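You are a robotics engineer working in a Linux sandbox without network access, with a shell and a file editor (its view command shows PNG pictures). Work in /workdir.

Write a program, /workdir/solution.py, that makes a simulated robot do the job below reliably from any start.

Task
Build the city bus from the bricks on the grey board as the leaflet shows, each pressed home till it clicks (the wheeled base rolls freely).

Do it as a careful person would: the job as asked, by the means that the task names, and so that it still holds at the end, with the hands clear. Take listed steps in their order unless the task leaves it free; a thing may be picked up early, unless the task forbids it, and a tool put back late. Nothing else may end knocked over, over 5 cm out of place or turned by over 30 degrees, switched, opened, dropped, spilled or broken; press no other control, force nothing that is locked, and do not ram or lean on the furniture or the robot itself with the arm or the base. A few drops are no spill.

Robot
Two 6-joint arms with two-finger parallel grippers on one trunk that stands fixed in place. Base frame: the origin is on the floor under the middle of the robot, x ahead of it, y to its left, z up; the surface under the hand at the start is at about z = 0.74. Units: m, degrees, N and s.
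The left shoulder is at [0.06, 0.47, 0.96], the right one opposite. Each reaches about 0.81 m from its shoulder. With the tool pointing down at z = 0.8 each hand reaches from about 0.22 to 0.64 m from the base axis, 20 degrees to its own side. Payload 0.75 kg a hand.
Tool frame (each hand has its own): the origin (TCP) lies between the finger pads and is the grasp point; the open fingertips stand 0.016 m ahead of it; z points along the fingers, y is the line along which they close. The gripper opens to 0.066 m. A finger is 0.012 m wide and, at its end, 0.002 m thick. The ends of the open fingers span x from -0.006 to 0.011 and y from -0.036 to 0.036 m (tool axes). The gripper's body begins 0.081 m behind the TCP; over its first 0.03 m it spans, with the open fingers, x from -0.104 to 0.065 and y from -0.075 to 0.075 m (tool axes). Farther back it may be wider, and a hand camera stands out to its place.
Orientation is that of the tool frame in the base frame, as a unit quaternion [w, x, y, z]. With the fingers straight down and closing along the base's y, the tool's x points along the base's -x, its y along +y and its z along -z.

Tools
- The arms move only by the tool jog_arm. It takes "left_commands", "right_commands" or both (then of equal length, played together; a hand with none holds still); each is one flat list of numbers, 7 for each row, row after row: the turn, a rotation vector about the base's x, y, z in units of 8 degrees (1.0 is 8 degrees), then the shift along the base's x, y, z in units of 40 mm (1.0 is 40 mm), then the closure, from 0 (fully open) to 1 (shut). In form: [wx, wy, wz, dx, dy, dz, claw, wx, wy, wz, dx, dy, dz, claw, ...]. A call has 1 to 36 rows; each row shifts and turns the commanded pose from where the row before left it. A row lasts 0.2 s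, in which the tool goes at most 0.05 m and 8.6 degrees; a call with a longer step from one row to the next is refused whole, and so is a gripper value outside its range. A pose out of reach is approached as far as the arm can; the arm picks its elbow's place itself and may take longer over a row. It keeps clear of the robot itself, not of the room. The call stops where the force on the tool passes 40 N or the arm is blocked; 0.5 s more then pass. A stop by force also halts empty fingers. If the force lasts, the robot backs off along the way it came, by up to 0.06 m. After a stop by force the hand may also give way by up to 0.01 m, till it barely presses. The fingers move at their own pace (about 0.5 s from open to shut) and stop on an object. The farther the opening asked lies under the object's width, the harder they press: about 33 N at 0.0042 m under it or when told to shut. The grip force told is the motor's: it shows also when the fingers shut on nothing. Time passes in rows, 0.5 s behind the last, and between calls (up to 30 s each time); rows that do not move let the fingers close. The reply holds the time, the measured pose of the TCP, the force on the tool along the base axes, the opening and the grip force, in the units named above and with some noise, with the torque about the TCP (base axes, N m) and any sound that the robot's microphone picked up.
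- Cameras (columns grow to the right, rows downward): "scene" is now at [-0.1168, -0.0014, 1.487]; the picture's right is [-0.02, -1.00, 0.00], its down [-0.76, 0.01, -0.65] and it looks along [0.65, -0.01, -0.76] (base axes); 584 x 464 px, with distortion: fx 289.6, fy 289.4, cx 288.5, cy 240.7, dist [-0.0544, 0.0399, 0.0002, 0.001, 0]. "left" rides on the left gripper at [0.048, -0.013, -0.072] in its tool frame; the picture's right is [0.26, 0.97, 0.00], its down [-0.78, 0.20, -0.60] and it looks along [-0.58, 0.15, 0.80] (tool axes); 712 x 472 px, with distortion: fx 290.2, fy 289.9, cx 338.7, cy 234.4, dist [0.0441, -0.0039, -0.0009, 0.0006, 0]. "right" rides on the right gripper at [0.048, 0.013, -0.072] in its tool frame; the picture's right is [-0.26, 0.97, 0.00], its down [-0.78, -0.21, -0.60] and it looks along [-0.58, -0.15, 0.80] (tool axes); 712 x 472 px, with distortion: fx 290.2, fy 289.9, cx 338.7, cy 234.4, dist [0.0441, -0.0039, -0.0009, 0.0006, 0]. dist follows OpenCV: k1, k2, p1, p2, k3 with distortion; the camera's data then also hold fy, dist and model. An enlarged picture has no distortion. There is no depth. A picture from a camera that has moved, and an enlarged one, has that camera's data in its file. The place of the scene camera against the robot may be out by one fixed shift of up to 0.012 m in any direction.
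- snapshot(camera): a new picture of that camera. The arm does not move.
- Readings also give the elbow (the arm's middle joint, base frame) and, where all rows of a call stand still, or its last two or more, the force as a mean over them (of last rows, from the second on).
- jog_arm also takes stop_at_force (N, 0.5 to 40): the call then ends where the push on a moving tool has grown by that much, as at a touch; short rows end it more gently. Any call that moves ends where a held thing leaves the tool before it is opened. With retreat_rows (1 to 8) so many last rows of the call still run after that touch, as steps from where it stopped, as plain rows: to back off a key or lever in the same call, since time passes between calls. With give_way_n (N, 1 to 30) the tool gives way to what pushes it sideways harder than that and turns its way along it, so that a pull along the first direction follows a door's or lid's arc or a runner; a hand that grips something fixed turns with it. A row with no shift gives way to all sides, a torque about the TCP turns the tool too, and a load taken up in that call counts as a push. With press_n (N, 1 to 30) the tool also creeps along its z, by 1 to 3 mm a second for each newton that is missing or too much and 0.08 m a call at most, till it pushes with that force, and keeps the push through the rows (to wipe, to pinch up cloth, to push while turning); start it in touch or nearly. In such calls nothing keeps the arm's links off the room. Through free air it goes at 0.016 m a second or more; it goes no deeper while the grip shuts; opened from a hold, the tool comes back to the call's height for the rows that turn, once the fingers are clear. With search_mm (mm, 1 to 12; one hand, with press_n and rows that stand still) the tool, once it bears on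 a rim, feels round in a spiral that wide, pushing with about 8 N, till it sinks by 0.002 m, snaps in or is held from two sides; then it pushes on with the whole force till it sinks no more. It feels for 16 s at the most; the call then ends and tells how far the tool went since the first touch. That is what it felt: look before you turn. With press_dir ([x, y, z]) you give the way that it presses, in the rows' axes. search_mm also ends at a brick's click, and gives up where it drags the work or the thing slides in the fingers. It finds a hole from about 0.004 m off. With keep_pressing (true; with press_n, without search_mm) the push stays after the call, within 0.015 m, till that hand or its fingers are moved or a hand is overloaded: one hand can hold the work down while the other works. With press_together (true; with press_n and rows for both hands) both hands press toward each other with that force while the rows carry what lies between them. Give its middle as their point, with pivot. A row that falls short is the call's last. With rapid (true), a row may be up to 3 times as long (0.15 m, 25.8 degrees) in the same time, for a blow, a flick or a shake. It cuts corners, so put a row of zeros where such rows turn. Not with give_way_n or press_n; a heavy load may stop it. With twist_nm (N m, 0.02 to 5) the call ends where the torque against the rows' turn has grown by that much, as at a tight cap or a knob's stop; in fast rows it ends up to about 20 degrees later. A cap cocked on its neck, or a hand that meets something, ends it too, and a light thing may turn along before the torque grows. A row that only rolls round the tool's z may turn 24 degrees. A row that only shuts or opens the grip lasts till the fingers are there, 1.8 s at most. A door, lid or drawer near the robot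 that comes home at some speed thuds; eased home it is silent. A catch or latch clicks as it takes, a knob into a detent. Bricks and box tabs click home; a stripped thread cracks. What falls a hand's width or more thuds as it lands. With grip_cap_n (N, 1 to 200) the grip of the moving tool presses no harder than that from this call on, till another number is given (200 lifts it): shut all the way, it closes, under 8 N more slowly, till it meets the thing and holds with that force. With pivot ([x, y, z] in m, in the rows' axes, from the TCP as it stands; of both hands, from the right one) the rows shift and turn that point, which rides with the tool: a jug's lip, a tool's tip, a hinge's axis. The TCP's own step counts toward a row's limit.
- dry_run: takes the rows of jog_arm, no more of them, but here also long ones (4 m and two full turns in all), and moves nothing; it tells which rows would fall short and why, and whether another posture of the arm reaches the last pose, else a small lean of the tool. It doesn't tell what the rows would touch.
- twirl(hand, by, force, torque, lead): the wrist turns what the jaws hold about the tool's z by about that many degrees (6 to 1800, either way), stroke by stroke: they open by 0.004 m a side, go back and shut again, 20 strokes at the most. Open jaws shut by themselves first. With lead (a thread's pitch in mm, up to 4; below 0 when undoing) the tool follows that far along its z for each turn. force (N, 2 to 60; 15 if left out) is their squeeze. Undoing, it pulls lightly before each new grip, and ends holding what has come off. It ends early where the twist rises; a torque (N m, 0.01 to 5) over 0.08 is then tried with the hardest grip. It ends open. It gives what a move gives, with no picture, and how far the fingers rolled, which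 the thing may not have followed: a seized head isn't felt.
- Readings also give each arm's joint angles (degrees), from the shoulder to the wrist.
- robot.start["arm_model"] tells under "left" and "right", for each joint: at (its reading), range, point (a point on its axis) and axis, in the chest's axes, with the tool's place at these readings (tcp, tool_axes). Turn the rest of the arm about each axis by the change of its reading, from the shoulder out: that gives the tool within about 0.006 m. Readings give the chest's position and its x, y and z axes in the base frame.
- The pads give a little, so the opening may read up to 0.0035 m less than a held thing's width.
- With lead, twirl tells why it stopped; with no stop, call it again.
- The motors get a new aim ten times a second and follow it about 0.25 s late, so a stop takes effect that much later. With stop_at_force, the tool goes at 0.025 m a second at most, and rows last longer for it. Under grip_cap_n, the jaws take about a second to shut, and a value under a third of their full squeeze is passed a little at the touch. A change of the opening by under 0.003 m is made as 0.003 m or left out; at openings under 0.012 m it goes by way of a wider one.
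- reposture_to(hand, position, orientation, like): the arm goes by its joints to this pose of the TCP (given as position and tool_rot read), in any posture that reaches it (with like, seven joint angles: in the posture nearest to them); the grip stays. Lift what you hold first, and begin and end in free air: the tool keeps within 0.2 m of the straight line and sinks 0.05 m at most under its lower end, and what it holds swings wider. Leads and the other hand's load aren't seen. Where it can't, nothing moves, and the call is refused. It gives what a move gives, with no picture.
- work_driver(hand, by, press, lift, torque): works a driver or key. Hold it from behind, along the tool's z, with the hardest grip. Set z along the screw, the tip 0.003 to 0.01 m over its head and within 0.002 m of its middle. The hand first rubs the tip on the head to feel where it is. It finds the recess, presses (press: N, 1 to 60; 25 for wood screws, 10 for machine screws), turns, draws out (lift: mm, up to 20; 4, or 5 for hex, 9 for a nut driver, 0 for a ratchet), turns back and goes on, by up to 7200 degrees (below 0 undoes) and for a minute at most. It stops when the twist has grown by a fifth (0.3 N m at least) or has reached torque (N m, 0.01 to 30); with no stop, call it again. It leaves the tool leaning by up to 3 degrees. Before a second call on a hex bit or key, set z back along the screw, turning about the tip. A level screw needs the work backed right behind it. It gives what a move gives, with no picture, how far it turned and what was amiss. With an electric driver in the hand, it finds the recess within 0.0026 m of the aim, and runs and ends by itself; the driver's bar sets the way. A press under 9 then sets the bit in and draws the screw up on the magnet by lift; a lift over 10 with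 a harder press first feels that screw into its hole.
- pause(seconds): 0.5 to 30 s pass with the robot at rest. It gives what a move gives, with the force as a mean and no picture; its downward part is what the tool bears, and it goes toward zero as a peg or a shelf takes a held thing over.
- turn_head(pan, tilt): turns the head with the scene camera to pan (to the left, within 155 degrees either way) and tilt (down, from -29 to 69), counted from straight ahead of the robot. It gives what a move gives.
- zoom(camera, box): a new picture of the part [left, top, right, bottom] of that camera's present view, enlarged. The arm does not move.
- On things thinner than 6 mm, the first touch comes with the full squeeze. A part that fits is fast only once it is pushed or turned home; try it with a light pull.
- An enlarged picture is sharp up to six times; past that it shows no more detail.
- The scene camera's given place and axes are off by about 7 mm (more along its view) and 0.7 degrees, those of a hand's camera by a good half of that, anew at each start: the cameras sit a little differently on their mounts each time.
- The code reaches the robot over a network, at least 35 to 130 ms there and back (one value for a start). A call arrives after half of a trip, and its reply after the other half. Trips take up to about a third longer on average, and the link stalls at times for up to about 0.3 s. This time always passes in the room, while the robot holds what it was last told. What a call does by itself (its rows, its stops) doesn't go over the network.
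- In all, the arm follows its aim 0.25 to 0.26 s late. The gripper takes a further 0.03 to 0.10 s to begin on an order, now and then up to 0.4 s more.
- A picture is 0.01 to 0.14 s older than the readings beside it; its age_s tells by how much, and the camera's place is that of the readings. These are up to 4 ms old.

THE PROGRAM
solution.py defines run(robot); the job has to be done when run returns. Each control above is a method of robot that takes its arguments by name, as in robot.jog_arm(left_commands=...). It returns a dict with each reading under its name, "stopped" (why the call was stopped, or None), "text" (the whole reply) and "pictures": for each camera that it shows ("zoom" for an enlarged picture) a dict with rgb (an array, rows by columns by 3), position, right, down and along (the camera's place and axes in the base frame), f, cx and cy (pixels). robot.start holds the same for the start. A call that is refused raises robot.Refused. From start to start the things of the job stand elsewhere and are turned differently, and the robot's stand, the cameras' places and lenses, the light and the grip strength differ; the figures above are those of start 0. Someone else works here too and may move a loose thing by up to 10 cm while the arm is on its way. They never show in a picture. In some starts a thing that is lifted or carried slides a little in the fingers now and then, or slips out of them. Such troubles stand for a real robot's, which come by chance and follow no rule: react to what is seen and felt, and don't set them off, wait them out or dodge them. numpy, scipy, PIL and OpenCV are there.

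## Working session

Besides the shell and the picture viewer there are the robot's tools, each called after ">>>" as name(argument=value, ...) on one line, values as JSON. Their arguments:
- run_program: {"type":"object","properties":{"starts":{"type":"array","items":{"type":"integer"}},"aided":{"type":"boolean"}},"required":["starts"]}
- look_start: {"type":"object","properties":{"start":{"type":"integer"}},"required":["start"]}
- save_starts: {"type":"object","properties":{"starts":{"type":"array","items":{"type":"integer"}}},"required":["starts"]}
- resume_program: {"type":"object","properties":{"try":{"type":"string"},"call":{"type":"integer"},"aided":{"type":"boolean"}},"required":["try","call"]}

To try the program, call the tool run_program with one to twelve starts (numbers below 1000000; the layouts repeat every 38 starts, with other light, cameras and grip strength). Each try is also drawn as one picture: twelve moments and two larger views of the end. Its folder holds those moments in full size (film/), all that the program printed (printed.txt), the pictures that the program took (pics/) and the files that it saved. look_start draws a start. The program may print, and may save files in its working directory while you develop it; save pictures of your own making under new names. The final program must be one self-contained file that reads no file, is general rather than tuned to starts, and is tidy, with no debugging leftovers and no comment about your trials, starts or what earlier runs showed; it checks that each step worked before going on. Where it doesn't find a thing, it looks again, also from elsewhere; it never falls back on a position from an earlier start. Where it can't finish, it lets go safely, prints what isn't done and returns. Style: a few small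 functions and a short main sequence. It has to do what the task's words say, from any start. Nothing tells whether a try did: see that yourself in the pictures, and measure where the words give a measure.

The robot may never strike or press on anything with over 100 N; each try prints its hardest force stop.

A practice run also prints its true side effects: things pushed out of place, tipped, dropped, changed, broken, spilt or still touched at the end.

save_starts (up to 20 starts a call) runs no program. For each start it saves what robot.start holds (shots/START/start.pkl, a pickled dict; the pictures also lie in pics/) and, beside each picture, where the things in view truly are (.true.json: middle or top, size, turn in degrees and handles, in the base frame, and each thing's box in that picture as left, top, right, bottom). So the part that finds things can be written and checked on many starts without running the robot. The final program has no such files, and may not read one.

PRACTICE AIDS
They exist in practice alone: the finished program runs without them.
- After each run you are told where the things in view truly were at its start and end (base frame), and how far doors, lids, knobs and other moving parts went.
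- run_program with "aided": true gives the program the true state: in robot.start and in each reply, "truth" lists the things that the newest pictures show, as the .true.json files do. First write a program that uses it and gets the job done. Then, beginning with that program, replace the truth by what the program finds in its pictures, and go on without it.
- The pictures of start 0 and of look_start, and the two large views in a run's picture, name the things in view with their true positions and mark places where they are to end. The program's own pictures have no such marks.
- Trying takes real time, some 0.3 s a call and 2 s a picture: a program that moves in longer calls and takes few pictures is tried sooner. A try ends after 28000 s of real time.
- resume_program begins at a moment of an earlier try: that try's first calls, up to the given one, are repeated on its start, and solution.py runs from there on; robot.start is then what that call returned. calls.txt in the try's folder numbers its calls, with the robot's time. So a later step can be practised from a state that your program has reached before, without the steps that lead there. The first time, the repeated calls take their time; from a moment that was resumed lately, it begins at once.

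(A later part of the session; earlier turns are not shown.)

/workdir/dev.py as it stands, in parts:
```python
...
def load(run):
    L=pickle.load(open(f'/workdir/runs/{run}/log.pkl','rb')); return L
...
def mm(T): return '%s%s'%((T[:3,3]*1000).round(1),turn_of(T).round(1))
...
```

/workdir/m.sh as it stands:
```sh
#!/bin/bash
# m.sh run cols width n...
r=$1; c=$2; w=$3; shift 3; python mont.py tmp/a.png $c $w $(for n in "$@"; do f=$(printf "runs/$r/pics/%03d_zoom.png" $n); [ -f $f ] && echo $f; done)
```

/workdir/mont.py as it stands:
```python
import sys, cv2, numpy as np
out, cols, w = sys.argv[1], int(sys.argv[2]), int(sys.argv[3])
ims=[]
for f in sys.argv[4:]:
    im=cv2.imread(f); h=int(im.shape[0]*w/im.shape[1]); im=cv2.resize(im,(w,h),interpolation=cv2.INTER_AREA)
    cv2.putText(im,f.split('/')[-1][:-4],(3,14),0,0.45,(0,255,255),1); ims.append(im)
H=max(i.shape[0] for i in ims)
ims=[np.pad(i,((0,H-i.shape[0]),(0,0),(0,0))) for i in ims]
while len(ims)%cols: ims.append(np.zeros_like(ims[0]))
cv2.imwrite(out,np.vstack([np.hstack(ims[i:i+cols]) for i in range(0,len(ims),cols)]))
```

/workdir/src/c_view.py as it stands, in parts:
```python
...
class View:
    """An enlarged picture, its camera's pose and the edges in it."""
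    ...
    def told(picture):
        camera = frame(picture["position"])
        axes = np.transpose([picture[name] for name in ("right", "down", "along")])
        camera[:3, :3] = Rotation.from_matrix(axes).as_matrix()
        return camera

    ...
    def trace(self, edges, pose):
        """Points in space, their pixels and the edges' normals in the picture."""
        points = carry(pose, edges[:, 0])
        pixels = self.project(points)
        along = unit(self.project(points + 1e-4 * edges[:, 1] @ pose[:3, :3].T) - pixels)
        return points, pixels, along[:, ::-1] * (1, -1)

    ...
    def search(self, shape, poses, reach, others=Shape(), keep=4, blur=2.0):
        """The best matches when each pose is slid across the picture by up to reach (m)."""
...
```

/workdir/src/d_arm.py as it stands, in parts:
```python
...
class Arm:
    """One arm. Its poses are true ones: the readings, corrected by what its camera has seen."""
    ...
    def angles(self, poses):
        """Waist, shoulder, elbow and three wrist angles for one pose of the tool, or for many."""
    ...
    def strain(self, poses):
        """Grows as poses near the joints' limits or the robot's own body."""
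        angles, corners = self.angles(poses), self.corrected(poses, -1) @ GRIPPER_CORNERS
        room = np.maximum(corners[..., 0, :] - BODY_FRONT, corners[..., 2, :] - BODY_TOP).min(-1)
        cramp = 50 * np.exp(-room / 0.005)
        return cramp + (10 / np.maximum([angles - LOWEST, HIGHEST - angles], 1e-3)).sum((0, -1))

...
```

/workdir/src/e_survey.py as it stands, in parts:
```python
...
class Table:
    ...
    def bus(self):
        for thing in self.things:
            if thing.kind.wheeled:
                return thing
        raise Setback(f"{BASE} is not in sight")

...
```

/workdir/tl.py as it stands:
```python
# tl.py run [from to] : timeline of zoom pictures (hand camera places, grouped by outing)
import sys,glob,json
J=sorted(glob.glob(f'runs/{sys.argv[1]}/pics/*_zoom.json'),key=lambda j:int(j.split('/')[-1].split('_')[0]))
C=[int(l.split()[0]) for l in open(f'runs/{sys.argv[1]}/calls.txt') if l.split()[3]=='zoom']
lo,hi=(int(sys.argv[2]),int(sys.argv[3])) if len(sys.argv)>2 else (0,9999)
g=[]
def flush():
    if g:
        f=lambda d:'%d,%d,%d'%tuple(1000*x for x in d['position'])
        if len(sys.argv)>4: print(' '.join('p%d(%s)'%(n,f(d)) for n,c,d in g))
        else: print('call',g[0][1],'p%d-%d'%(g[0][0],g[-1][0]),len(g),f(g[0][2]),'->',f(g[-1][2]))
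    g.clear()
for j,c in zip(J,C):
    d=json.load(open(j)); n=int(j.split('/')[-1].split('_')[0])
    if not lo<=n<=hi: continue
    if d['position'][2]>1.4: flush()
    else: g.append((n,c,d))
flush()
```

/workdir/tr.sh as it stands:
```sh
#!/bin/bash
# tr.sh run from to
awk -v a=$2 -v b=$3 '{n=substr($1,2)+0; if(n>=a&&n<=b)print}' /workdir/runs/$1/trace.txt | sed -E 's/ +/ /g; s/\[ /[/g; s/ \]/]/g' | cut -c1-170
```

```bash
cd /workdir && cat exp/dbg.py; cat t.sh; cat dev.py; cat see.py
```

```text
# ---- development logging
import pickle, time, traceback
np.set_printoptions(precision=1, suppress=True, linewidth=220)
_LOG=[]; _TXT=open('trace.txt','w'); _N=[0]; _T0=time.time(); _PK=open('log.pkl','wb'); _TR=[None]
def say(*a): print('[%d]'%_N[0],*a,file=_TXT,flush=True)
def mm(T): return '%s%s'%(T[:3,3]*1000,turn_of(T))
class _Robot:
    def __init__(s,r): s.r=r; s.start=r.start; s.Refused=r.Refused
    def __getattr__(s,n):
        def f(**k):
            r=getattr(s.r,n)(**k); _N[0]+=1
            if r.get('truth'): _TR[0]=r['truth']
            if r.get('stopped') or r.get('heard'): say('   !!',n,r.get('stopped'),r.get('heard'))
            return r
        return f
_KINDS=[*BUSES,BEAM,BONNET,SIDE_WINDOW,END_WINDOW,ROOF,SIGN]
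def _wrap(owner,name,before=None,after=None):
    f=getattr(owner,name) if owner else globals()[name]
    def g(*a,**k):
        if before: before(*a,**k)
        r=f(*a,**k)
        if after: after(r,*a,**k)
        return r
    setattr(owner,name,g) if owner else globals().__setitem__(name,g)
def _view(r,v,*a,**k): v.n=_N[0]; v.kept=[]
_wrap(View,'__init__',after=_view)
def _found(r,v,shape,poses,reach,others=Shape(),keep=4):
    k=[i for i,x in enumerate(_KINDS) if x.shape is shape]
    if not k: return
    if not v.kept: pickle.dump(('view',v.n,dict(png=cv2.imencode('.png',v.rgb)[1],f=v.focal,middle=v.middle,camera=v.camera,covered=cv2.imencode('.png',v.covered)[1],truth=_TR[0])),_PK); v.kept.append(1)
    pickle.dump(('fit',v.n,dict(kind=k[0],start=poses[0],reach=reach,pose=r.pose,score=r.score,merit=r.merit,others=getattr(others,'src',[]))),_PK); _PK.flush()
    say('      fit',_KINDS[k[0]].colour,'%.2f/%.0f'%(r.score,r.merit),mm(inv(poses[0])@r.pose))
_wrap(View,'find',after=_found)
def _bodies(r,things): r.src=[(_KINDS.index(t.kind),t.pose) for t in things]
_wrap(None,'bodies',after=_bodies)
def _rtz(a,d):
    o=unit((a.pose()[:3,3]-a.shoulder)*(1,1,0)); return np.array([o,np.cross(Z,o),Z])@d
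def _F(a): return 'F%s w%.1f'%(_rtz(a,a.reply[a.side+'_wrist_force']),a.width()*1000)
_wrap(Arm,'go',after=lambda r,a,*p,learn=True,**k:say('    go' if learn else '    GO',_rtz(a,gap(p[-1],a.pose())[0]*1000),_rtz(a,gap(p[-1],a.pose())[1]),_F(a)))
_P=[0]
_wrap(Arm,'push',before=lambda a,*f,**k:_P.__setitem__(0,a.pose()),after=lambda r,a,*f,**k:say('    push',f[0],_rtz(a,gap(_P[0],a.pose())[0]*1000),_F(a)))
_wrap(Arm,'grip',after=lambda r,a,w:say('    grip %.0f'%(w*1000),_F(a),a.reply[a.side+'_finger_force']))
_wrap(Arm,'anchor',after=lambda r,a,*t:say('   anchor',a.offset*1000,a.twist,'q',a.angles(a.pose()).round(),'sag',a.sag,'fr',a.friction.round(2).tolist()))
_wrap(Arm,'calibrate',after=lambda r,a:say('calib',a.side,mm(a.mount)))
_wrap(None,'misfit',after=lambda r,a,b,s:_once('   misfit %.1f'%(norm(r[:,:2],axis=1).max()*1000),_rtz(a,r.mean(0)*1000),turn_of(inv(b.pose@s)@a.held()[0].pose),'hold',mm(inv(a.load.pose)@frame(TIP)@DOWN)))
_L=[0]
def _once(*a):
    if _L[0]!=_N[0]: say(*a)
    _L[0]=_N[0]
def _move(m,t):
    say('MOVE step',t.steps,m.arm.side,m.piece.kind,'cost %.0f'%m.cost,'at',mm(m.piece.pose),'to',None if m.place is None else mm(m.place),'w%.0f'%(m.grip.width*1000),'bother %.1f'%m.grip.bother,'t%.0f cpu%.0f'%(time.time()-_T0,time.process_time()))
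_wrap(None,'carry_out',before=_move)
for _n in('pick','put','attach','press','let_go','withdraw','tamp'): _wrap(None,_n,before=lambda *a,_n=_n,**k:say(' ',_n))
_wrap(Table,'survey',after=lambda r,t,*a:say('survey missing',[str(k) for k in t.missing()],'clicks',t.link.clicks,'steps',t.steps))
_wrap(Setback,'__init__',before=lambda s,*a:say('SETBACK',*a))
_run=run
def run(robot):
    try: _run(_Robot(robot))
    except Exception: say(traceback.format_exc()); print(traceback.format_exc())
    print('calls',_N[0],'real %.0f cpu %.0f'%(time.time()-_T0,time.process_time())); _PK.close(); _TXT.close()
#!/bin/bash
./tr.sh $1 $2 $3 | uniq | sed -E 's/ F\[[^]]* ([-0-9.]+)\]/ Fz\1/; s/ sag .*//' | cut -c1-${4:-125}
import glob, pickle, sys, time, json
for f in sorted(glob.glob('/workdir/src/[a-y]_*.py')): exec(compile(open(f).read(), f, 'exec'))
np.set_printoptions(precision=2, suppress=True, linewidth=200)
def draw(v, shape, pose, im=None, others=None, col=(0,255,0), up=2):
    if im is None: im=cv2.resize(v.rgb[:,:,::-1],None,fx=up,fy=up,interpolation=cv2.INTER_CUBIC)
    e=v.visible(shape,pose,others or Shape())
    if len(e)==0: return im
    for p in v.trace(e,pose)[1]:
        cv2.circle(im,tuple(np.round(((p+0.5)*up-0.5)*8).astype(int)),6,col,-1,cv2.LINE_AA,3)
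    return im
def grid(ims,cols,out='/workdir/tmp/a.png',w=None):
    if w: ims=[cv2.resize(i,(w,int(i.shape[0]*w/i.shape[1])),interpolation=cv2.INTER_AREA) for i in ims]
    H=max(i.shape[0] for i in ims); W=max(i.shape[1] for i in ims)
    ims=[np.pad(i,((0,H-i.shape[0]),(0,W-i.shape[1]),(0,0))) for i in ims]
    while len(ims)%cols: ims.append(np.zeros_like(ims[0]))
    cv2.imwrite(out,np.vstack([np.hstack(ims[i:i+cols]) for i in range(0,len(ims),cols)]))
SH={'black wheeled base':base_shape(),'blue one-by-eight brick':brick_shape(8,1,BRICK),'red two-by-four sloped brick':slope_shape(),
 'yellow one-by-four window frame':window_shape(),'white one-by-four window frame':window_shape(),'red four-by-four building plate':brick_shape(4,4,PLATE),'yellow one-by-two brick':brick_shape(2,1,BRICK)}
def tpose(t):
    return frame((*t['centre'][:2],t['foot_top_z'][0]),(0,0,t['yaw']+(90 if 'slope' in t['name'] else 0)))
def load(run):
    L=pickle.load(open(f'/workdir/runs/{run}/log.pkl','rb')); return L
def view_of(l):
    v=View(dict(rgb=cv2.imdecode(l['png'],1),f=l['f'],cx=l['middle'][0],cy=l['middle'][1]),l['camera']); v.covered=cv2.imdecode(l['covered'],0)
    return v,[(Shape([e.astype(float)],s),P) for e,s,P in l['fits']]
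def pic(l):
    z=dict(l['pic']); z['rgb']=cv2.imdecode(z['rgb'],1); return z
class Fake:
    """replays scene zooms of run 010 by warping the stored pictures"""
    def __init__(s,n):
        s.start=pickle.load(open(f'/workdir/shots/{n}/start.pkl','rb')); L=[l for l in load(f'010_start{n}') if 'pic' in l]; s.P=[pic(l) for l in L]; s.truth=L[0]['truth']; s.n=0
    def turn_head(s,**k): return {}
    def zoom(s,camera,box):
        s.n+=1; W=s.P[0]; k=584/(box[2]-box[0]); z=dict(W,f=W['f']*k,cx=(W['cx']-box[0])*k,cy=(W['cy']-box[1])*k); out=np.zeros((464,584,3),np.uint8)
        K=lambda p:np.array([[p['f'],0,p['cx']],[0,p['f'],p['cy']],[0,0,1]])@np.array([p[a] for a in('right','down','along')])
        def cost(p):
            c=K(p)@inv(K(z))@(292,232,1); return norm(c[:2]/c[2]-(292,232))/150+abs(np.log(p['f']/z['f']))*2
        for p in sorted(s.P,key=cost)[::-1]: cv2.warpPerspective(p['rgb'],K(z)@inv(K(p)),(584,464),out,cv2.INTER_CUBIC,cv2.BORDER_TRANSPARENT)
        z['rgb']=out; return {'pictures':{'zoom':z}}
def sub(f,a,b):
    s=open(f).read(); assert s.count(a)==1,(f,a,s.count(a)); open(f,'w').write(s.replace(a,b))
KINDS=[*BUSES,BEAM,BONNET,SIDE_WINDOW,END_WINDOW,ROOF,SIGN]
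def rundir(run): return glob.glob(f'/workdir/runs/{run}*')[0] if 'start' not in run else f'/workdir/runs/{run}'
def readlog(run):
    V={}; f=open(rundir(run)+'/log.pkl','rb')
    while 1:
        try: t,n,d=pickle.load(f)
        except Exception: return V
        if t=='view': V[n]=d; d['fits']=[]
        else: V[n]['fits'].append(d)
def view_of(l):
    v=View({'pictures':{'zoom':dict(rgb=cv2.imdecode(l['png'],1),f=l['f'],cx=l['middle'][0],cy=l['middle'][1])}},l['camera']); v.covered=cv2.imdecode(l['covered'],0); return v
def others_of(f): return bodies([Thing(KINDS[k],p) for k,p in f['others']])
def mm(T): return '%s%s'%((T[:3,3]*1000).round(1),turn_of(T).round(1))
def surveys(run):
    """groups of consecutive scene zooms of a run"""
    G=[]; last=-9
    for j in sorted(glob.glob(rundir(run)+'/pics/*_zoom.json'),key=lambda j:int(j.split('/')[-1].split('_')[0])):
        d=json.load(open(j)); n=int(j.split('/')[-1].split('_')[0])
        if d['position'][2]>1.4:
            if n>last+3: G.append([])
            G[-1].append(dict(d,file=j[:-4]+'png')); last=n
    return G
class FakeRun(Fake):
    Refused=KeyError
    def __init__(s,run): s.start=pickle.load(open('/workdir/shots/0/start.pkl','rb')); s.G=surveys(run); s.n=0; s.use(0); s.W=s.P[0]
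    def use(s,i): s.P=([s.W] if i else [])+[dict(d,rgb=cv2.imread(d['file'])[:,:,::-1].copy()) for d in s.G[i]]
# see.py run cols width raw|fit n...
exec(open('/workdir/dev.py').read())
V=readlog(sys.argv[1]); ims=[]; ns=[]
for a in sys.argv[5:]:
    lo,hi=(a.split('-')*2)[:2]; ns+=[n for n in V if int(lo)<=n<=int(hi)]
for n in ns:
    v=view_of(V[n]); im=cv2.resize(v.rgb[:,:,::-1],None,fx=2,fy=2,interpolation=cv2.INTER_CUBIC); im=np.uint8(255*(im/255.)**.7)
    if sys.argv[4]=='fit':
        for i,f in enumerate(V[n]['fits']): draw(v,KINDS[f['kind']].shape,f['pose'],im,others_of(f),[(0,255,0),(255,255,0),(255,0,255)][i%3])
    cv2.putText(im,str(n),(10,60),0,2,(0,255,255),4); ims.append(im)
grid(ims,int(sys.argv[2]),w=int(sys.argv[3])); print(ns)
```

View /workdir/runs/021_start20/film.png

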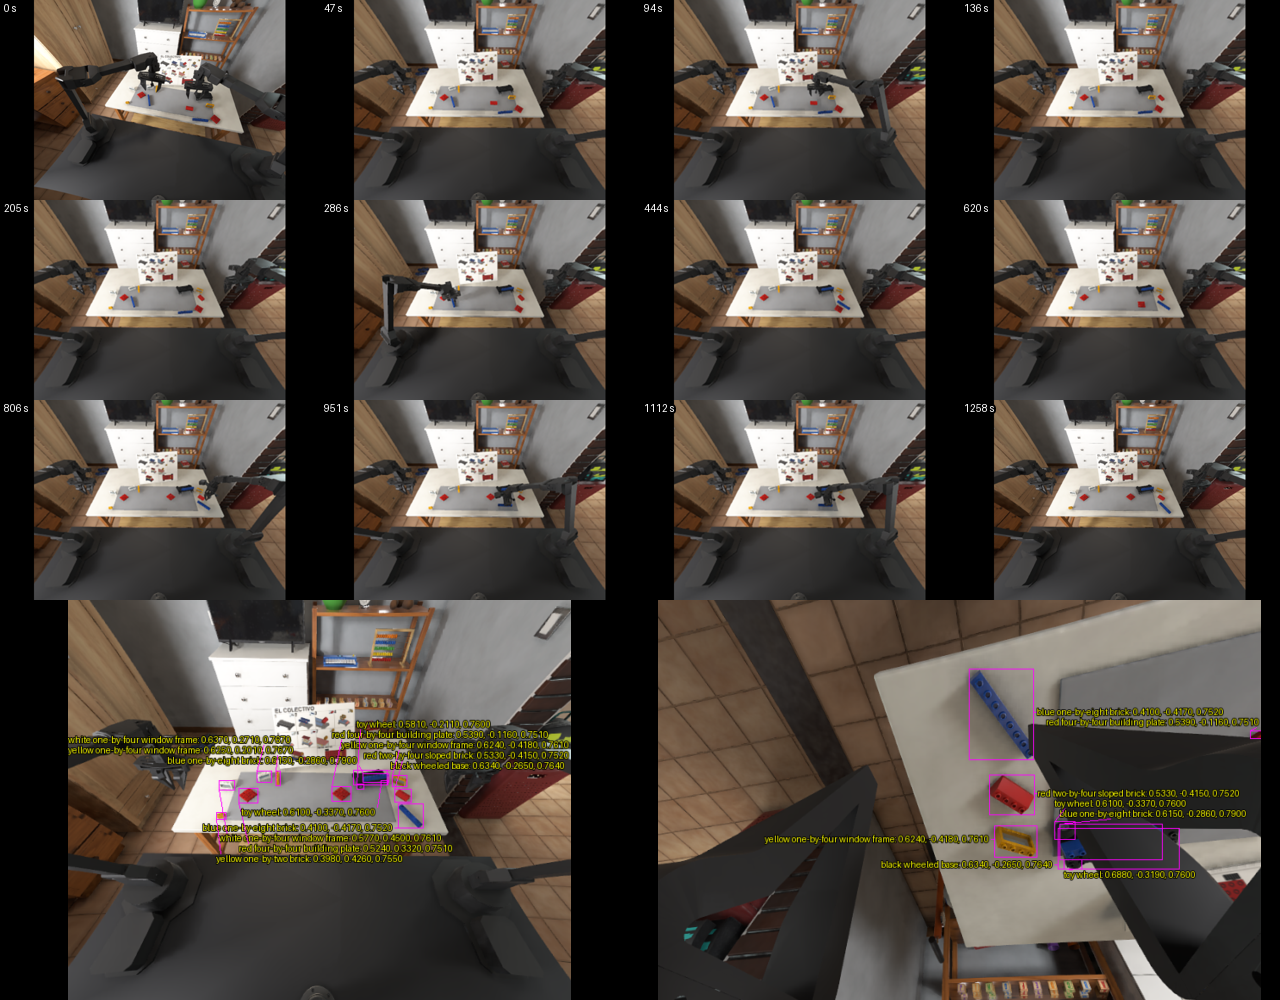

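```bash
cd /workdir && python tl.py 021_start20; head -60 runs/021_start20/calls.txt | cut -c1-150 | tail -35; grep -n -i stop runs/021_start20/calls.txt | cut -c1-200
```

```text
call 2 p2-4 2 303,-456,1067 -> 302,456,1067
call 25 p37-52 6 417,-125,928 -> 520,-367,855
call 54 p73-84 5 503,-358,945 -> 584,-450,872
call 80 p103-105 2 632,-343,894 -> 629,-318,840
call 93 p118-152 12 352,-275,926 -> 611,-332,901
call 133 p162-176 6 399,193,906 -> 397,49,832
call 161 p194-206 6 397,-68,931 -> 422,-246,860
call 190 p225-236 5 421,-242,926 -> 395,-433,854
call 217 p254-254 1 632,-341,914 -> 632,-341,914
call 228 p266-277 5 400,-429,923 -> 430,-254,857
call 255 p295-305 5 433,-257,924 -> 398,-432,855
call 282 p324-324 1 631,-341,912 -> 631,-341,912
call 293 p335-346 5 375,-382,919 -> 431,-234,857
call 320 p364-376 6 429,-278,903 -> 482,-145,842
call 348 p393-393 1 644,-262,964 -> 644,-262,964
call 359 p405-417 6 520,-362,928 -> 386,-222,860
call 388 p435-448 6 392,-225,928 -> 511,-373,855
call 417 p466-478 6 394,-428,921 -> 412,-282,857
call 446 p496-506 5 420,-286,926 -> 361,-421,851
call 473 p524-524 1 631,-342,912 -> 631,-342,912
call 484 p535-545 5 362,-418,922 -> 412,-284,856
call 510 p562-572 5 416,-281,926 -> 367,-424,854
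call 536 p589-601 6 363,-424,918 -> 415,-283,858
call 563 p617-629 6 415,-280,926 -> 365,-425,852
call 590 p644-654 5 362,-424,919 -> 414,-283,855
call 615 p670-680 5 412,-282,926 -> 365,-426,851
call 640 p696-696 1 634,-347,911 -> 634,-347,911
26 97.0 s jog_arm
27 97.2 s zoom
28 99.5 s jog_arm
29 99.6 s zoom
30 102.0 s jog_arm
31 102.1 s zoom
32 103.6 s jog_arm
33 105.1 s jog_arm
34 105.2 s zoom
35 110.8 s jog_arm
36 112.2 s jog_arm
37 112.3 s zoom
38 114.0 s jog_arm
39 115.5 s jog_arm
40 117.0 s jog_arm
41 118.4 s jog_arm
42 119.5 s jog_arm
43 120.5 s jog_arm
44 122.2 s jog_arm
45 127.9 s jog_arm
46 128.8 s reposture_to
47 128.9 s zoom
48 129.1 s zoom
49 129.3 s zoom
50 129.4 s zoom
51 129.7 s zoom
52 135.9 s zoom
53 145.7 s jog_arm
54 145.8 s zoom
55 148.7 s jog_arm
56 148.8 s zoom
57 151.1 s jog_arm
58 151.3 s zoom
59 152.8 s jog_arm
60 154.5 s jog_arm
```

```bash
cd /workdir && ./m.sh 021_start20 3 500 103 105 254 393 150 152; sed -n '79,88p;216,222p;347,353p' runs/021_start20/calls.txt; python - <<'E'
import json
for n in (103,105,254,393):
    d=json.load(open(f'/workdir/runs/021_start20/pics/{n:03d}_zoom.json')); print(n,{k:d[k] for k in ('position','right','down','along')})
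E
ls runs/021_start20/pics | sed -n '200,230p' | tr '\n' ' '
```

```text
79 191.7 s jog_arm
80 191.8 s zoom
81 194.7 s jog_arm
82 194.9 s zoom
83 197.2 s jog_arm
84 205.1 s jog_arm
85 205.9 s jog_arm
86 206.8 s reposture_to
87 207.0 s zoom
88 207.1 s zoom
216 433.9 s jog_arm
217 434.0 s zoom
218 436.3 s jog_arm
219 444.2 s jog_arm
220 445.0 s jog_arm
221 445.9 s reposture_to
222 446.1 s zoom
347 678.2 s jog_arm
348 678.4 s zoom
349 681.1 s jog_arm
350 689.0 s jog_arm
351 689.9 s jog_arm
352 690.8 s reposture_to
353 690.9 s zoom
103 {'position': [0.6329, -0.3432, 0.8949], 'right': [-0.992, 0.0584, 0.1122], 'down': [0.1261, 0.3815, 0.9157], 'along': [0.0107, 0.9225, -0.3858]}
105 {'position': [0.6299, -0.3182, 0.8405], 'right': [-0.9922, 0.0535, 0.1121], 'down': [0.124, 0.376, 0.9183], 'along': [0.007, 0.925, -0.3798]}
254 {'position': [0.6324, -0.3417, 0.914], 'right': [-0.9922, 0.0472, 0.1155], 'down': [0.1248, 0.3801, 0.9165], 'along': [-0.0006, 0.9238, -0.383]}
393 {'position': [0.6445, -0.262, 0.9645], 'right': [0.9929, -0.0574, -0.104], 'down': [-0.0454, -0.9923, 0.1148], 'along': [-0.1098, -0.1093, -0.988]}
247_zoom.png 248_zoom.json 248_zoom.png 249_zoom.json 249_zoom.png 250_zoom.json 250_zoom.png 251_zoom.json 251_zoom.png 254_zoom.json 254_zoom.png 260_zoom.json 260_zoom.png 261_zoom.json 261_zoom.png 262_zoom.json 262_zoom.png 263_zoom.json 263_zoom.png 264_zoom.json 264_zoom.png 266_zoom.json 266_zoom.png 268_zoom.json 268_zoom.png 270_zoom.json 270_zoom.png 274_zoom.json 274_zoom.png 277_zoom.json 277_zoom.png 
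```

View /workdir/tmp/a.png

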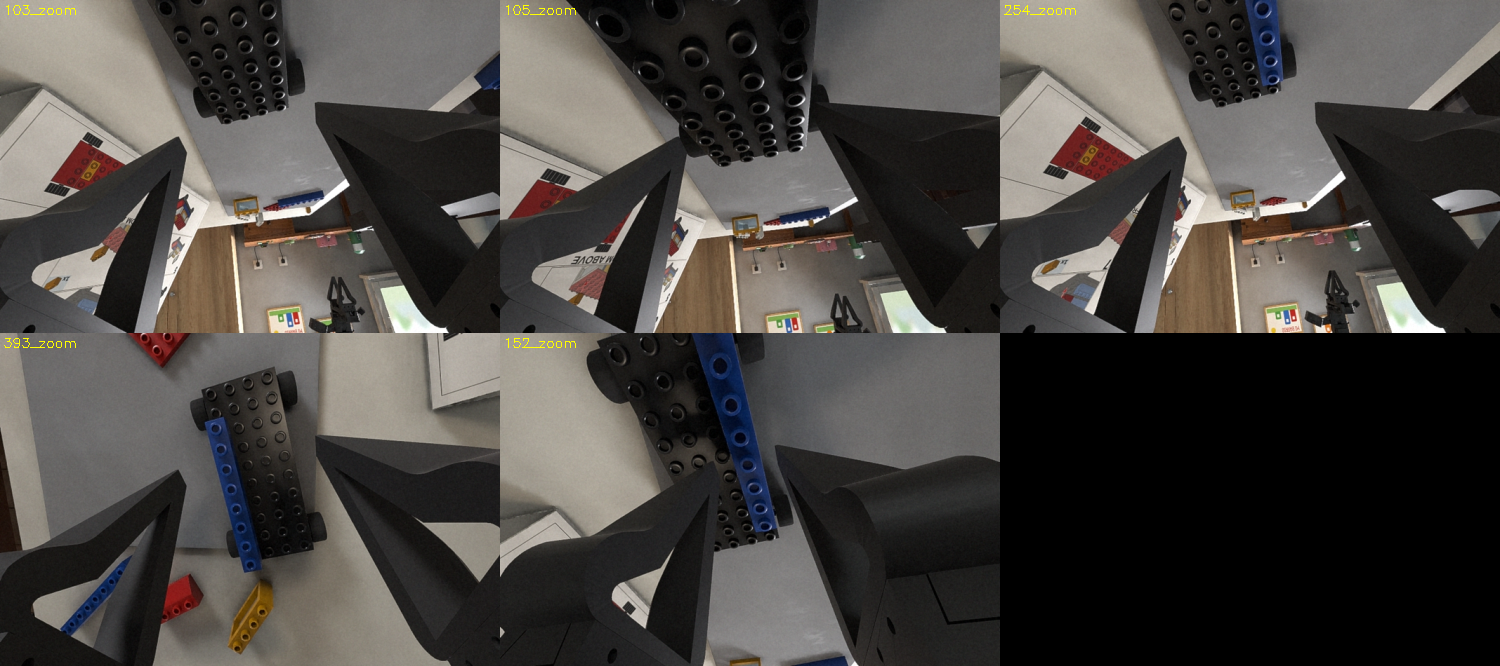

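>>> save_starts(starts=[20,21,22,23,24,25])

```text
shots/20: start.pkl, pics/000_scene.true.json, pics/000_right.true.json, pics/000_left.true.json
shots/21: start.pkl, pics/000_scene.true.json, pics/000_right.true.json, pics/000_left.true.json
shots/22: start.pkl, pics/000_scene.true.json, pics/000_right.true.json, pics/000_left.true.json
shots/23: start.pkl, pics/000_scene.true.json, pics/000_right.true.json, pics/000_left.true.json
shots/24: start.pkl, pics/000_scene.true.json, pics/000_right.true.json, pics/000_left.true.json
shots/25: start.pkl, pics/000_scene.true.json, pics/000_right.true.json, pics/000_left.true.json
```

```bash
cd /workdir && cat > tmp/t40.py <<'E'
exec(open('/workdir/dev.py').read())
class L: start=pickle.load(open('/workdir/shots/20/start.pkl','rb'))
a=Arm(L,'right'); print(a.links,a.shoulder)
for run,ns in (('021_start20',(103,105,254,393,140,150,152)),):
  for n in ns:
    try: d=json.load(open(f'/workdir/runs/{run}/pics/{n:03d}_zoom.json'))
    except: continue
    T=View.told(d)@inv(a.mount); print(n,mm(T),a.angles(T),a.strain(T))
E
python tmp/t40.py; cat tmp/t10.py
```

```text
[0.31 0.3  0.2 ] [ 0.06 -0.47  0.96]
103 [ 633.6 -263.6  858. ][-119.2  100.4   32.2] [ 10.02 -14.34  15.6   31.21  87.62 -90.77] 6.203416673804237
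105 [ 630.3 -238.4  804.1][-119.2   99.9   32.5] [ 12.35 -10.42  18.22  31.91  80.89 -92.5 ] 26.533558308808143
254 [ 632.1 -262.   877.4][-119.7   99.8   32.7] [ 10.14 -13.8   10.9   31.4   91.57 -88.96] 10003.783273468101
393 [ 634.8 -268.3  877.5][ -99.8 -118.9  -28.9] [  9.78 -14.84  12.62  30.41  90.4   90.54] 19.370623838945733
152 [ 614.  -281.6  830.1][-138.6  114.6    2.5] [ 18.28 -19.06  24.77   1.46  85.01 -82.67] 2.980282348473493
exec(open('dev.py').read())
K={'black wheeled base':BASE,'blue one-by-eight brick':BEAM,'red two-by-four sloped brick':BONNET,'yellow one-by-four window frame':SIDE_WINDOW,'white one-by-four window frame':END_WINDOW,'red four-by-four building plate':ROOF,'yellow one-by-two brick':SIGN}
class R: pass
ims=[]
for s in map(int,sys.argv[2:]):
    th=json.load(open(f'shots/{s}/pics/000_scene.true.json'))['things']
    for h in('left','right'):
        for t in json.load(open(f'shots/{s}/pics/000_{h}.true.json'))['things']:
            if not any(t['centre']==u['centre'] for u in th): th.append(t)
    R.start=pickle.load(open(f'shots/{s}/start.pkl','rb')); arms=[Arm(R,h) for h in('right','left')]
    T=Table.__new__(Table); T.steps=0; T.things=[]
    for t in th:
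        if t['name'] in K:
            k=K[t['name']]; P=tpose(t)
            if t['tilt']>45: P=frame(t['centre'],t['yaw']*Z)@frame(turn=90*X)@frame(-k.shape.box()[0])
            elif t['tilt']>2: P[2,3]=.746
            T.things.append(Thing(k,P))
        if 'board' in t['name']: T.board=Thing(BOARD,frame((*t['centre'][:2],.746),(t['yaw']%180-90)*Z))
    im=np.full((300,640,3),255,np.uint8); px=lambda p:(int(320-p[1]*560),int(300-(p[0]-0.2)*560))
    def show(t,fill=True,col=None):
        h=cv2.convexHull(np.int32([px(p) for p in t.body().points])); col=col or {'bla':(0,0,0),'blu':(255,0,0),'red':(0,0,255),'yel':(0,200,255),'whi':(200,100,200),'gre':(220,220,220)}[t.kind.colour[:3]]
        cv2.fillConvexPoly(im,h,col) if fill else cv2.polylines(im,[h],True,col,2)
    for t in [T.board]+T.things: show(t,col=(130,130,130) if t.kind is BASE else None)
    for y in(-.47,.47):
        for r in (.48,.595): cv2.circle(im,px((.06,y)),int(r*560),(0,150,0),1)
    out=[]; t0=time.time()
    for i in range(24):
        if T.steps==10: break
        m=next_move(arms,T); tilt=np.degrees(np.arccos(min(1,-(m.piece.pose@m.grip.pose)[2,2])))
        out.append('%s%s%s%s:%d'%(m.arm.side[0].upper(),m.piece.kind.colour[:3],'' if m.place is None else '>','t%d'%round(tilt) if tilt>1 else '',m.cost))
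        if m.place is None: T.things.remove(m.piece); T.steps+=1; T.bus().kind=BUSES[T.steps]
        else: m.piece.pose=m.place; show(m.piece,False)
    print(s,'%ds'%(time.time()-t0),' '.join(out),flush=True); cv2.putText(im,str(s),(5,20),0,.6,(0,0,0),1); ims.append(im)
grid(ims,3,sys.argv[1])
```

```bash
cd /workdir; python tl.py 021_start21 | tail -22
```

```text
call 430 p476-489 6 415,246,942 -> 387,51,868
call 457 p504-535 13 383,-51,950 -> 506,-247,944
call 496 p545-562 8 589,188,889 -> 405,25,827
call 528 p578-603 11 397,-112,950 -> 530,-357,941
call 563 p614-652 14 473,-376,920 -> 573,-381,950
call 609 p661-673 7 438,170,910 -> 453,193,847
call 631 p684-697 6 463,209,917 -> 443,-48,862
call 660 p714-741 10 378,-27,911 -> 559,-223,926
call 702 p757-768 6 413,-46,1001 -> 446,-40,961
call 730 p786-795 5 442,-333,1019 -> 445,-345,953
call 757 p814-834 14 497,-300,1020 -> 408,-99,939
call 789 p847-847 1 535,-99,1006 -> 535,-99,1006
call 802 p861-861 1 511,-106,1012 -> 511,-106,1012
call 814 p873-879 4 366,-120,981 -> 376,-106,833
call 832 p892-898 4 445,-111,1017 -> 462,-103,867
call 851 p912-912 1 499,-92,1013 -> 499,-92,1013
call 863 p924-930 4 400,-95,1002 -> 398,-100,850
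call 880 p942-948 4 337,-117,958 -> 363,-109,823
call 898 p960-978 8 417,-115,1009 -> 518,-301,885
call 934 p997-1006 5 464,-219,1012 -> 486,-250,966
call 962 p1026-1037 6 413,-59,971 -> 441,-58,916
call 991 p1055-1062 4 476,-255,1005 -> 471,-285,969
```

```bash
cd /workdir && python tl.py 021_start21 714 741 v; ./m.sh 021_start21 3 520 $(seq 718 741); sed -n '664,696p' runs/021_start21/calls.txt | awk '{printf "%s:%s:%s ",$1,$2,substr($4,1,1)}'
```

```text
p714(378,-27,911) p716(381,-27,845) p718(380,-25,831) p721(380,-25,856) p723(546,-179,971) p725(557,-222,931) p727(559,-221,935) p730(560,-222,925) p738(560,-222,919) p741(559,-223,926)
664:1277.2:z 665:1278.9:j 666:1280.3:j 667:1280.5:z 668:1285.8:j 669:1285.9:z 670:1289.7:j 671:1289.8:z 672:1293.2:j 673:1293.3:z 674:1296.6:j 675:1297.6:j 676:1297.7:z 677:1300.1:j 678:1301.2:j 679:1302.2:j 680:1303.2:j 681:1304.3:j 682:1305.3:j 683:1306.3:j 684:1306.5:z 685:1309.2:j 686:1310.6:j 687:1310.8:z 688:1318.3:j 689:1319.4:j 690:1320.6:j 691:1322.3:j 692:1329.3:j 693:1330.2:r 694:1330.3:z 695:1330.5:z 696:1330.6:z 
```

View /workdir/tmp/a.png

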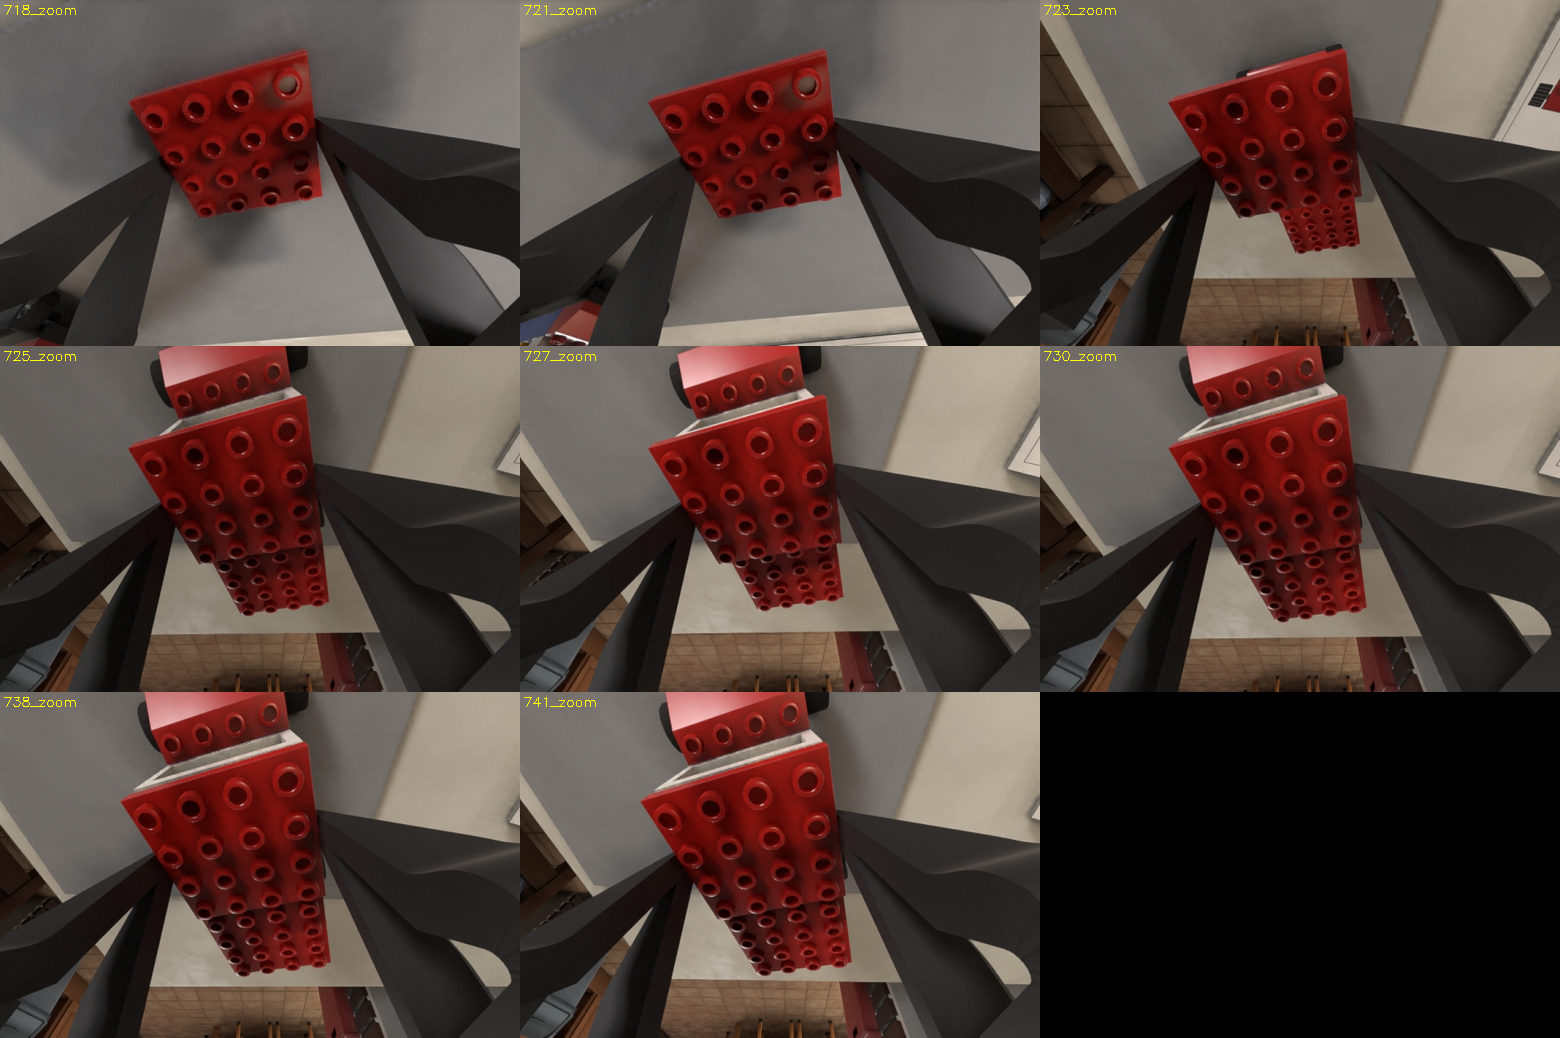

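```bash
cd /workdir; python tl.py 021_start23 | tail -24
```

```text
call 24 p33-53 8 542,-332,915 -> 528,-474,848
call 56 p72-86 6 565,-285,941 -> 576,-342,873
call 84 p105-136 12 365,-462,923 -> 555,-363,903
call 121 p147-149 2 477,219,905 -> 500,219,841
call 133 p160-174 6 395,217,902 -> 407,45,836
call 161 p191-229 14 404,-95,931 -> 604,-349,907
call 205 p239-271 12 412,-174,925 -> 567,-197,900
call 244 p281-328 19 400,-362,950 -> 557,-376,940
call 298 p338-352 7 513,155,908 -> 407,32,845
call 328 p369-381 6 402,-98,947 -> 404,-99,888
call 354 p397-407 6 576,-352,996 -> 578,-353,859
call 374 p418-418 1 610,-400,949 -> 610,-400,949
call 385 p430-438 5 584,-261,995 -> 582,-259,931
call 405 p451-495 22 405,-362,985 -> 440,-391,916
call 458 p507-509 2 408,-317,1001 -> 462,-295,953
call 471 p520-523 2 433,-306,1003 -> 476,-292,950
call 484 p534-534 1 509,-369,1023 -> 509,-369,1023
call 495 p546-548 2 452,-394,997 -> 480,-393,917
call 508 p560-562 2 548,-423,977 -> 559,-417,914
call 521 p573-577 3 469,-416,971 -> 501,-406,886
call 537 p590-590 1 529,-371,954 -> 529,-371,954
call 549 p602-602 1 529,-371,955 -> 529,-371,955
call 561 p615-617 2 468,-351,974 -> 495,-326,906
call 575 p629-629 1 489,-374,960 -> 489,-374,960
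```

```bash
cd /workdir; ./m.sh 021_start23 4 400 381 $(seq 388 397) 399 401 403 405 407 418 430 432 434 436 438; python tl.py 021_start23 369 495 v
```

```text
p369(402,-98,947) p371(406,-98,877) p373(405,-97,885) p375(405,-99,882) p378(404,-98,864) p381(404,-99,888)
p397(576,-352,996) p399(578,-352,935) p401(578,-354,933) p403(578,-350,938) p405(578,-351,935) p407(578,-353,859)
p418(610,-400,949)
p430(584,-261,995) p432(587,-260,932) p434(581,-260,930) p436(583,-261,934) p438(582,-259,931)
p451(405,-362,985) p453(440,-382,940) p456(437,-390,922) p458(440,-398,931) p460(446,-401,932) p462(456,-392,918) p464(446,-394,925) p466(445,-391,932) p468(443,-389,930) p470(446,-388,932) p472(454,-388,912) p474(446,-393,922) p476(446,-394,931) p478(447,-392,934) p480(444,-393,926) p482(455,-390,916) p485(448,-395,924) p487(447,-392,930) p489(447,-391,933) p491(443,-391,929) p493(456,-388,917) p495(440,-391,916)
```

View /workdir/tmp/a.png

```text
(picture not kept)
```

```bash
cd /workdir
cat > tmp/t41.py <<'E'
import re,glob,sys
import numpy as np
for f in sorted(glob.glob('runs/01[689]_*/trace.txt')+glob.glob('runs/020_*/trace.txt')):
    out={}; step=None; mode=None
    for l in open(f):
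        m=re.search(r'MOVE step (\d+)',l)
        if m: step=int(m[1]); mode=None; tamp=''
        if re.search(r'\]\s+tamp',l): tamp='T'
        if re.search(r'\]\s+press',l): mode=1; out.setdefault(step,[]).append([tamp])
        elif mode:
            m=re.search(r'push (\d+) \[([^\]]*)\] F\[([^\]]*)\]',l)
            if m and int(m[1])>0: out[step][-1].append('%.1f'%-float(m[2].split()[2]) if -float(m[2].split()[2])>.45 else '.')
            elif '!!' in l: out[step][-1].append('C' if 'click' in l else 'S' if 'stopped' in l else 'P')
            else: mode=None
    print(f.split('/')[1][1:].replace('start',''),' | '.join('%d:'%k+'/'.join(' '.join(x).strip().replace('. ','.') for x in v) for k,v in out.items() if k in(0,1,2,7,8)))
E
python tmp/t41.py | cut -c1-260
```

```text
16_0 0:..C 2.5 | 1:..C 3.0 | 2:....C 2.9 | 7:.1.4 C 1.9 | 8:...1.5 0.9 4.2 C
16_10 0:...C 2.9 | 1:..2.4 C 0.5 | 2:..2.1 .0.7 C 0.8 | 7:0.5 1.5 C 2.1 | 8:0.5 .1.1 0.6 1.2 ../T ...C 0.5
16_11 0:..C 2.6 | 1:...C 2.7 | 2:..C 2.6 | 7:..2.3 C 1.3 | 8:..1.7 1.2 C 1.8
16_12 0:..C 2.7
16_19 0:.C 2.6 | 1:...C 2.7 | 2:1.4 ..C 2.7 | 7:0.6 1.1 ....S/T 0.7 C 0.9 | 8:..4.2 .C .
16_2 0:..C 2.5 | 1:......./...2.6 C . | 2:..0.5 C 2.2 | 7:......./..1.7 .C 0.9 | 8:.0.5 1.2 .1.3 C 1.3
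18_1 
18_12 0:..C 2.8 | 1:..2.4 C . | 2:..C 2.8 | 7:.2.5 C 1.9 | 8:.0.6 1.4 1.4 C 2.1
18_19 0:..C 2.3 | 1:..C 2.8 | 2:.0.5 C 2.6 | 7:..4.0 C 1.0 | 8:.0.7 1.3 1.0 C 1.3
18_3 
18_5 
18_7 
19_1 
19_13 0:..2.6 .C . | 1:..0.5 C 2.3
19_14 0:......0.7/...C 2.8 | 1:..2.5 C . | 2:..2.3 ..C . | 7:.0.5 C 2.8 | 8:...0.5 1.6 .1.4/......1.3/T .0.9 C 0.6
19_15 0:0.5 2.5 C . | 1:...0.5 0.8 0.9 1.8/..1.9 0.9 1.8 2.1 0.6/T ......C | 2:..C 2.9 | 7:0.6 2.1 C 1.3 | 8:0.6 2.5 .0.5 0.9 0.9 0.9/T ...0.5 C 1.1
19_4 0:..C 3.2 | 1:...C 2.7 | 2:0.5 .2.2 C 0.8 | 7:.C 2.7 | 8:...2.5 C .
19_9 0:.2.1 C 0.8 | 1:..C 2.5 | 2:.0.6 .C 2.8 | 7:.0.5 1.4 1.2 ..C 0.8 | 8:..2.2 1.3 1.6 ../T ...C 1.1
20_1 0:0.5 .C 2.8 | 1:......0.9/..C 3.1 | 2:.0.6 2.5 C 0.6 | 7:.1.7 0.6 1.1 C 1.0 | 8:1.3 ..1.8 1.1 ../T ..C 0.8
20_13 0:..2.6 .C . | 1:..0.5 C 2.5 | 2:..1.4 C 1.5 | 7:0.7 2.2 C 0.6 | 8:1.4 .1.0 0.8 0.7 ../T ...C .
20_16 0:..C 3.0 | 1:...C 3.0 | 2:...C 2.6 | 7:.0.9 1.7 C 1.8 | 8:0.7 .1.5 ..C 2.8
20_17 0:..C 2.8 | 1:..1.6 C 1.8 | 2:.0.6 2.2 .C . | 7:..2.6 C 1.0 | 8:.2.4 ...C 1.7
20_3 0:.C 2.4 | 1:..C 3.0 | 2:..C 2.8 | 7:..2.6 C 0.7 | 8:..0.7 0.6 0.6 1.1 0.8/......./T .0.7 C .
20_5 0:0.5 .2.9 .C 1.0 | 1:0.5 .C 2.8 | 2:...C 2.9 | 7:0.5 1.8 .1.7 C . | 8:0.7 .1.9 1.1 .0.6 1.9/T ..C 1.2
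20_7 0:......S/..C 2.7 | 1:..C 2.5 | 2:..2.2 ..C . | 7:.2.8 C 0.5 | 8:..1.7 1.1 C 0.8
```

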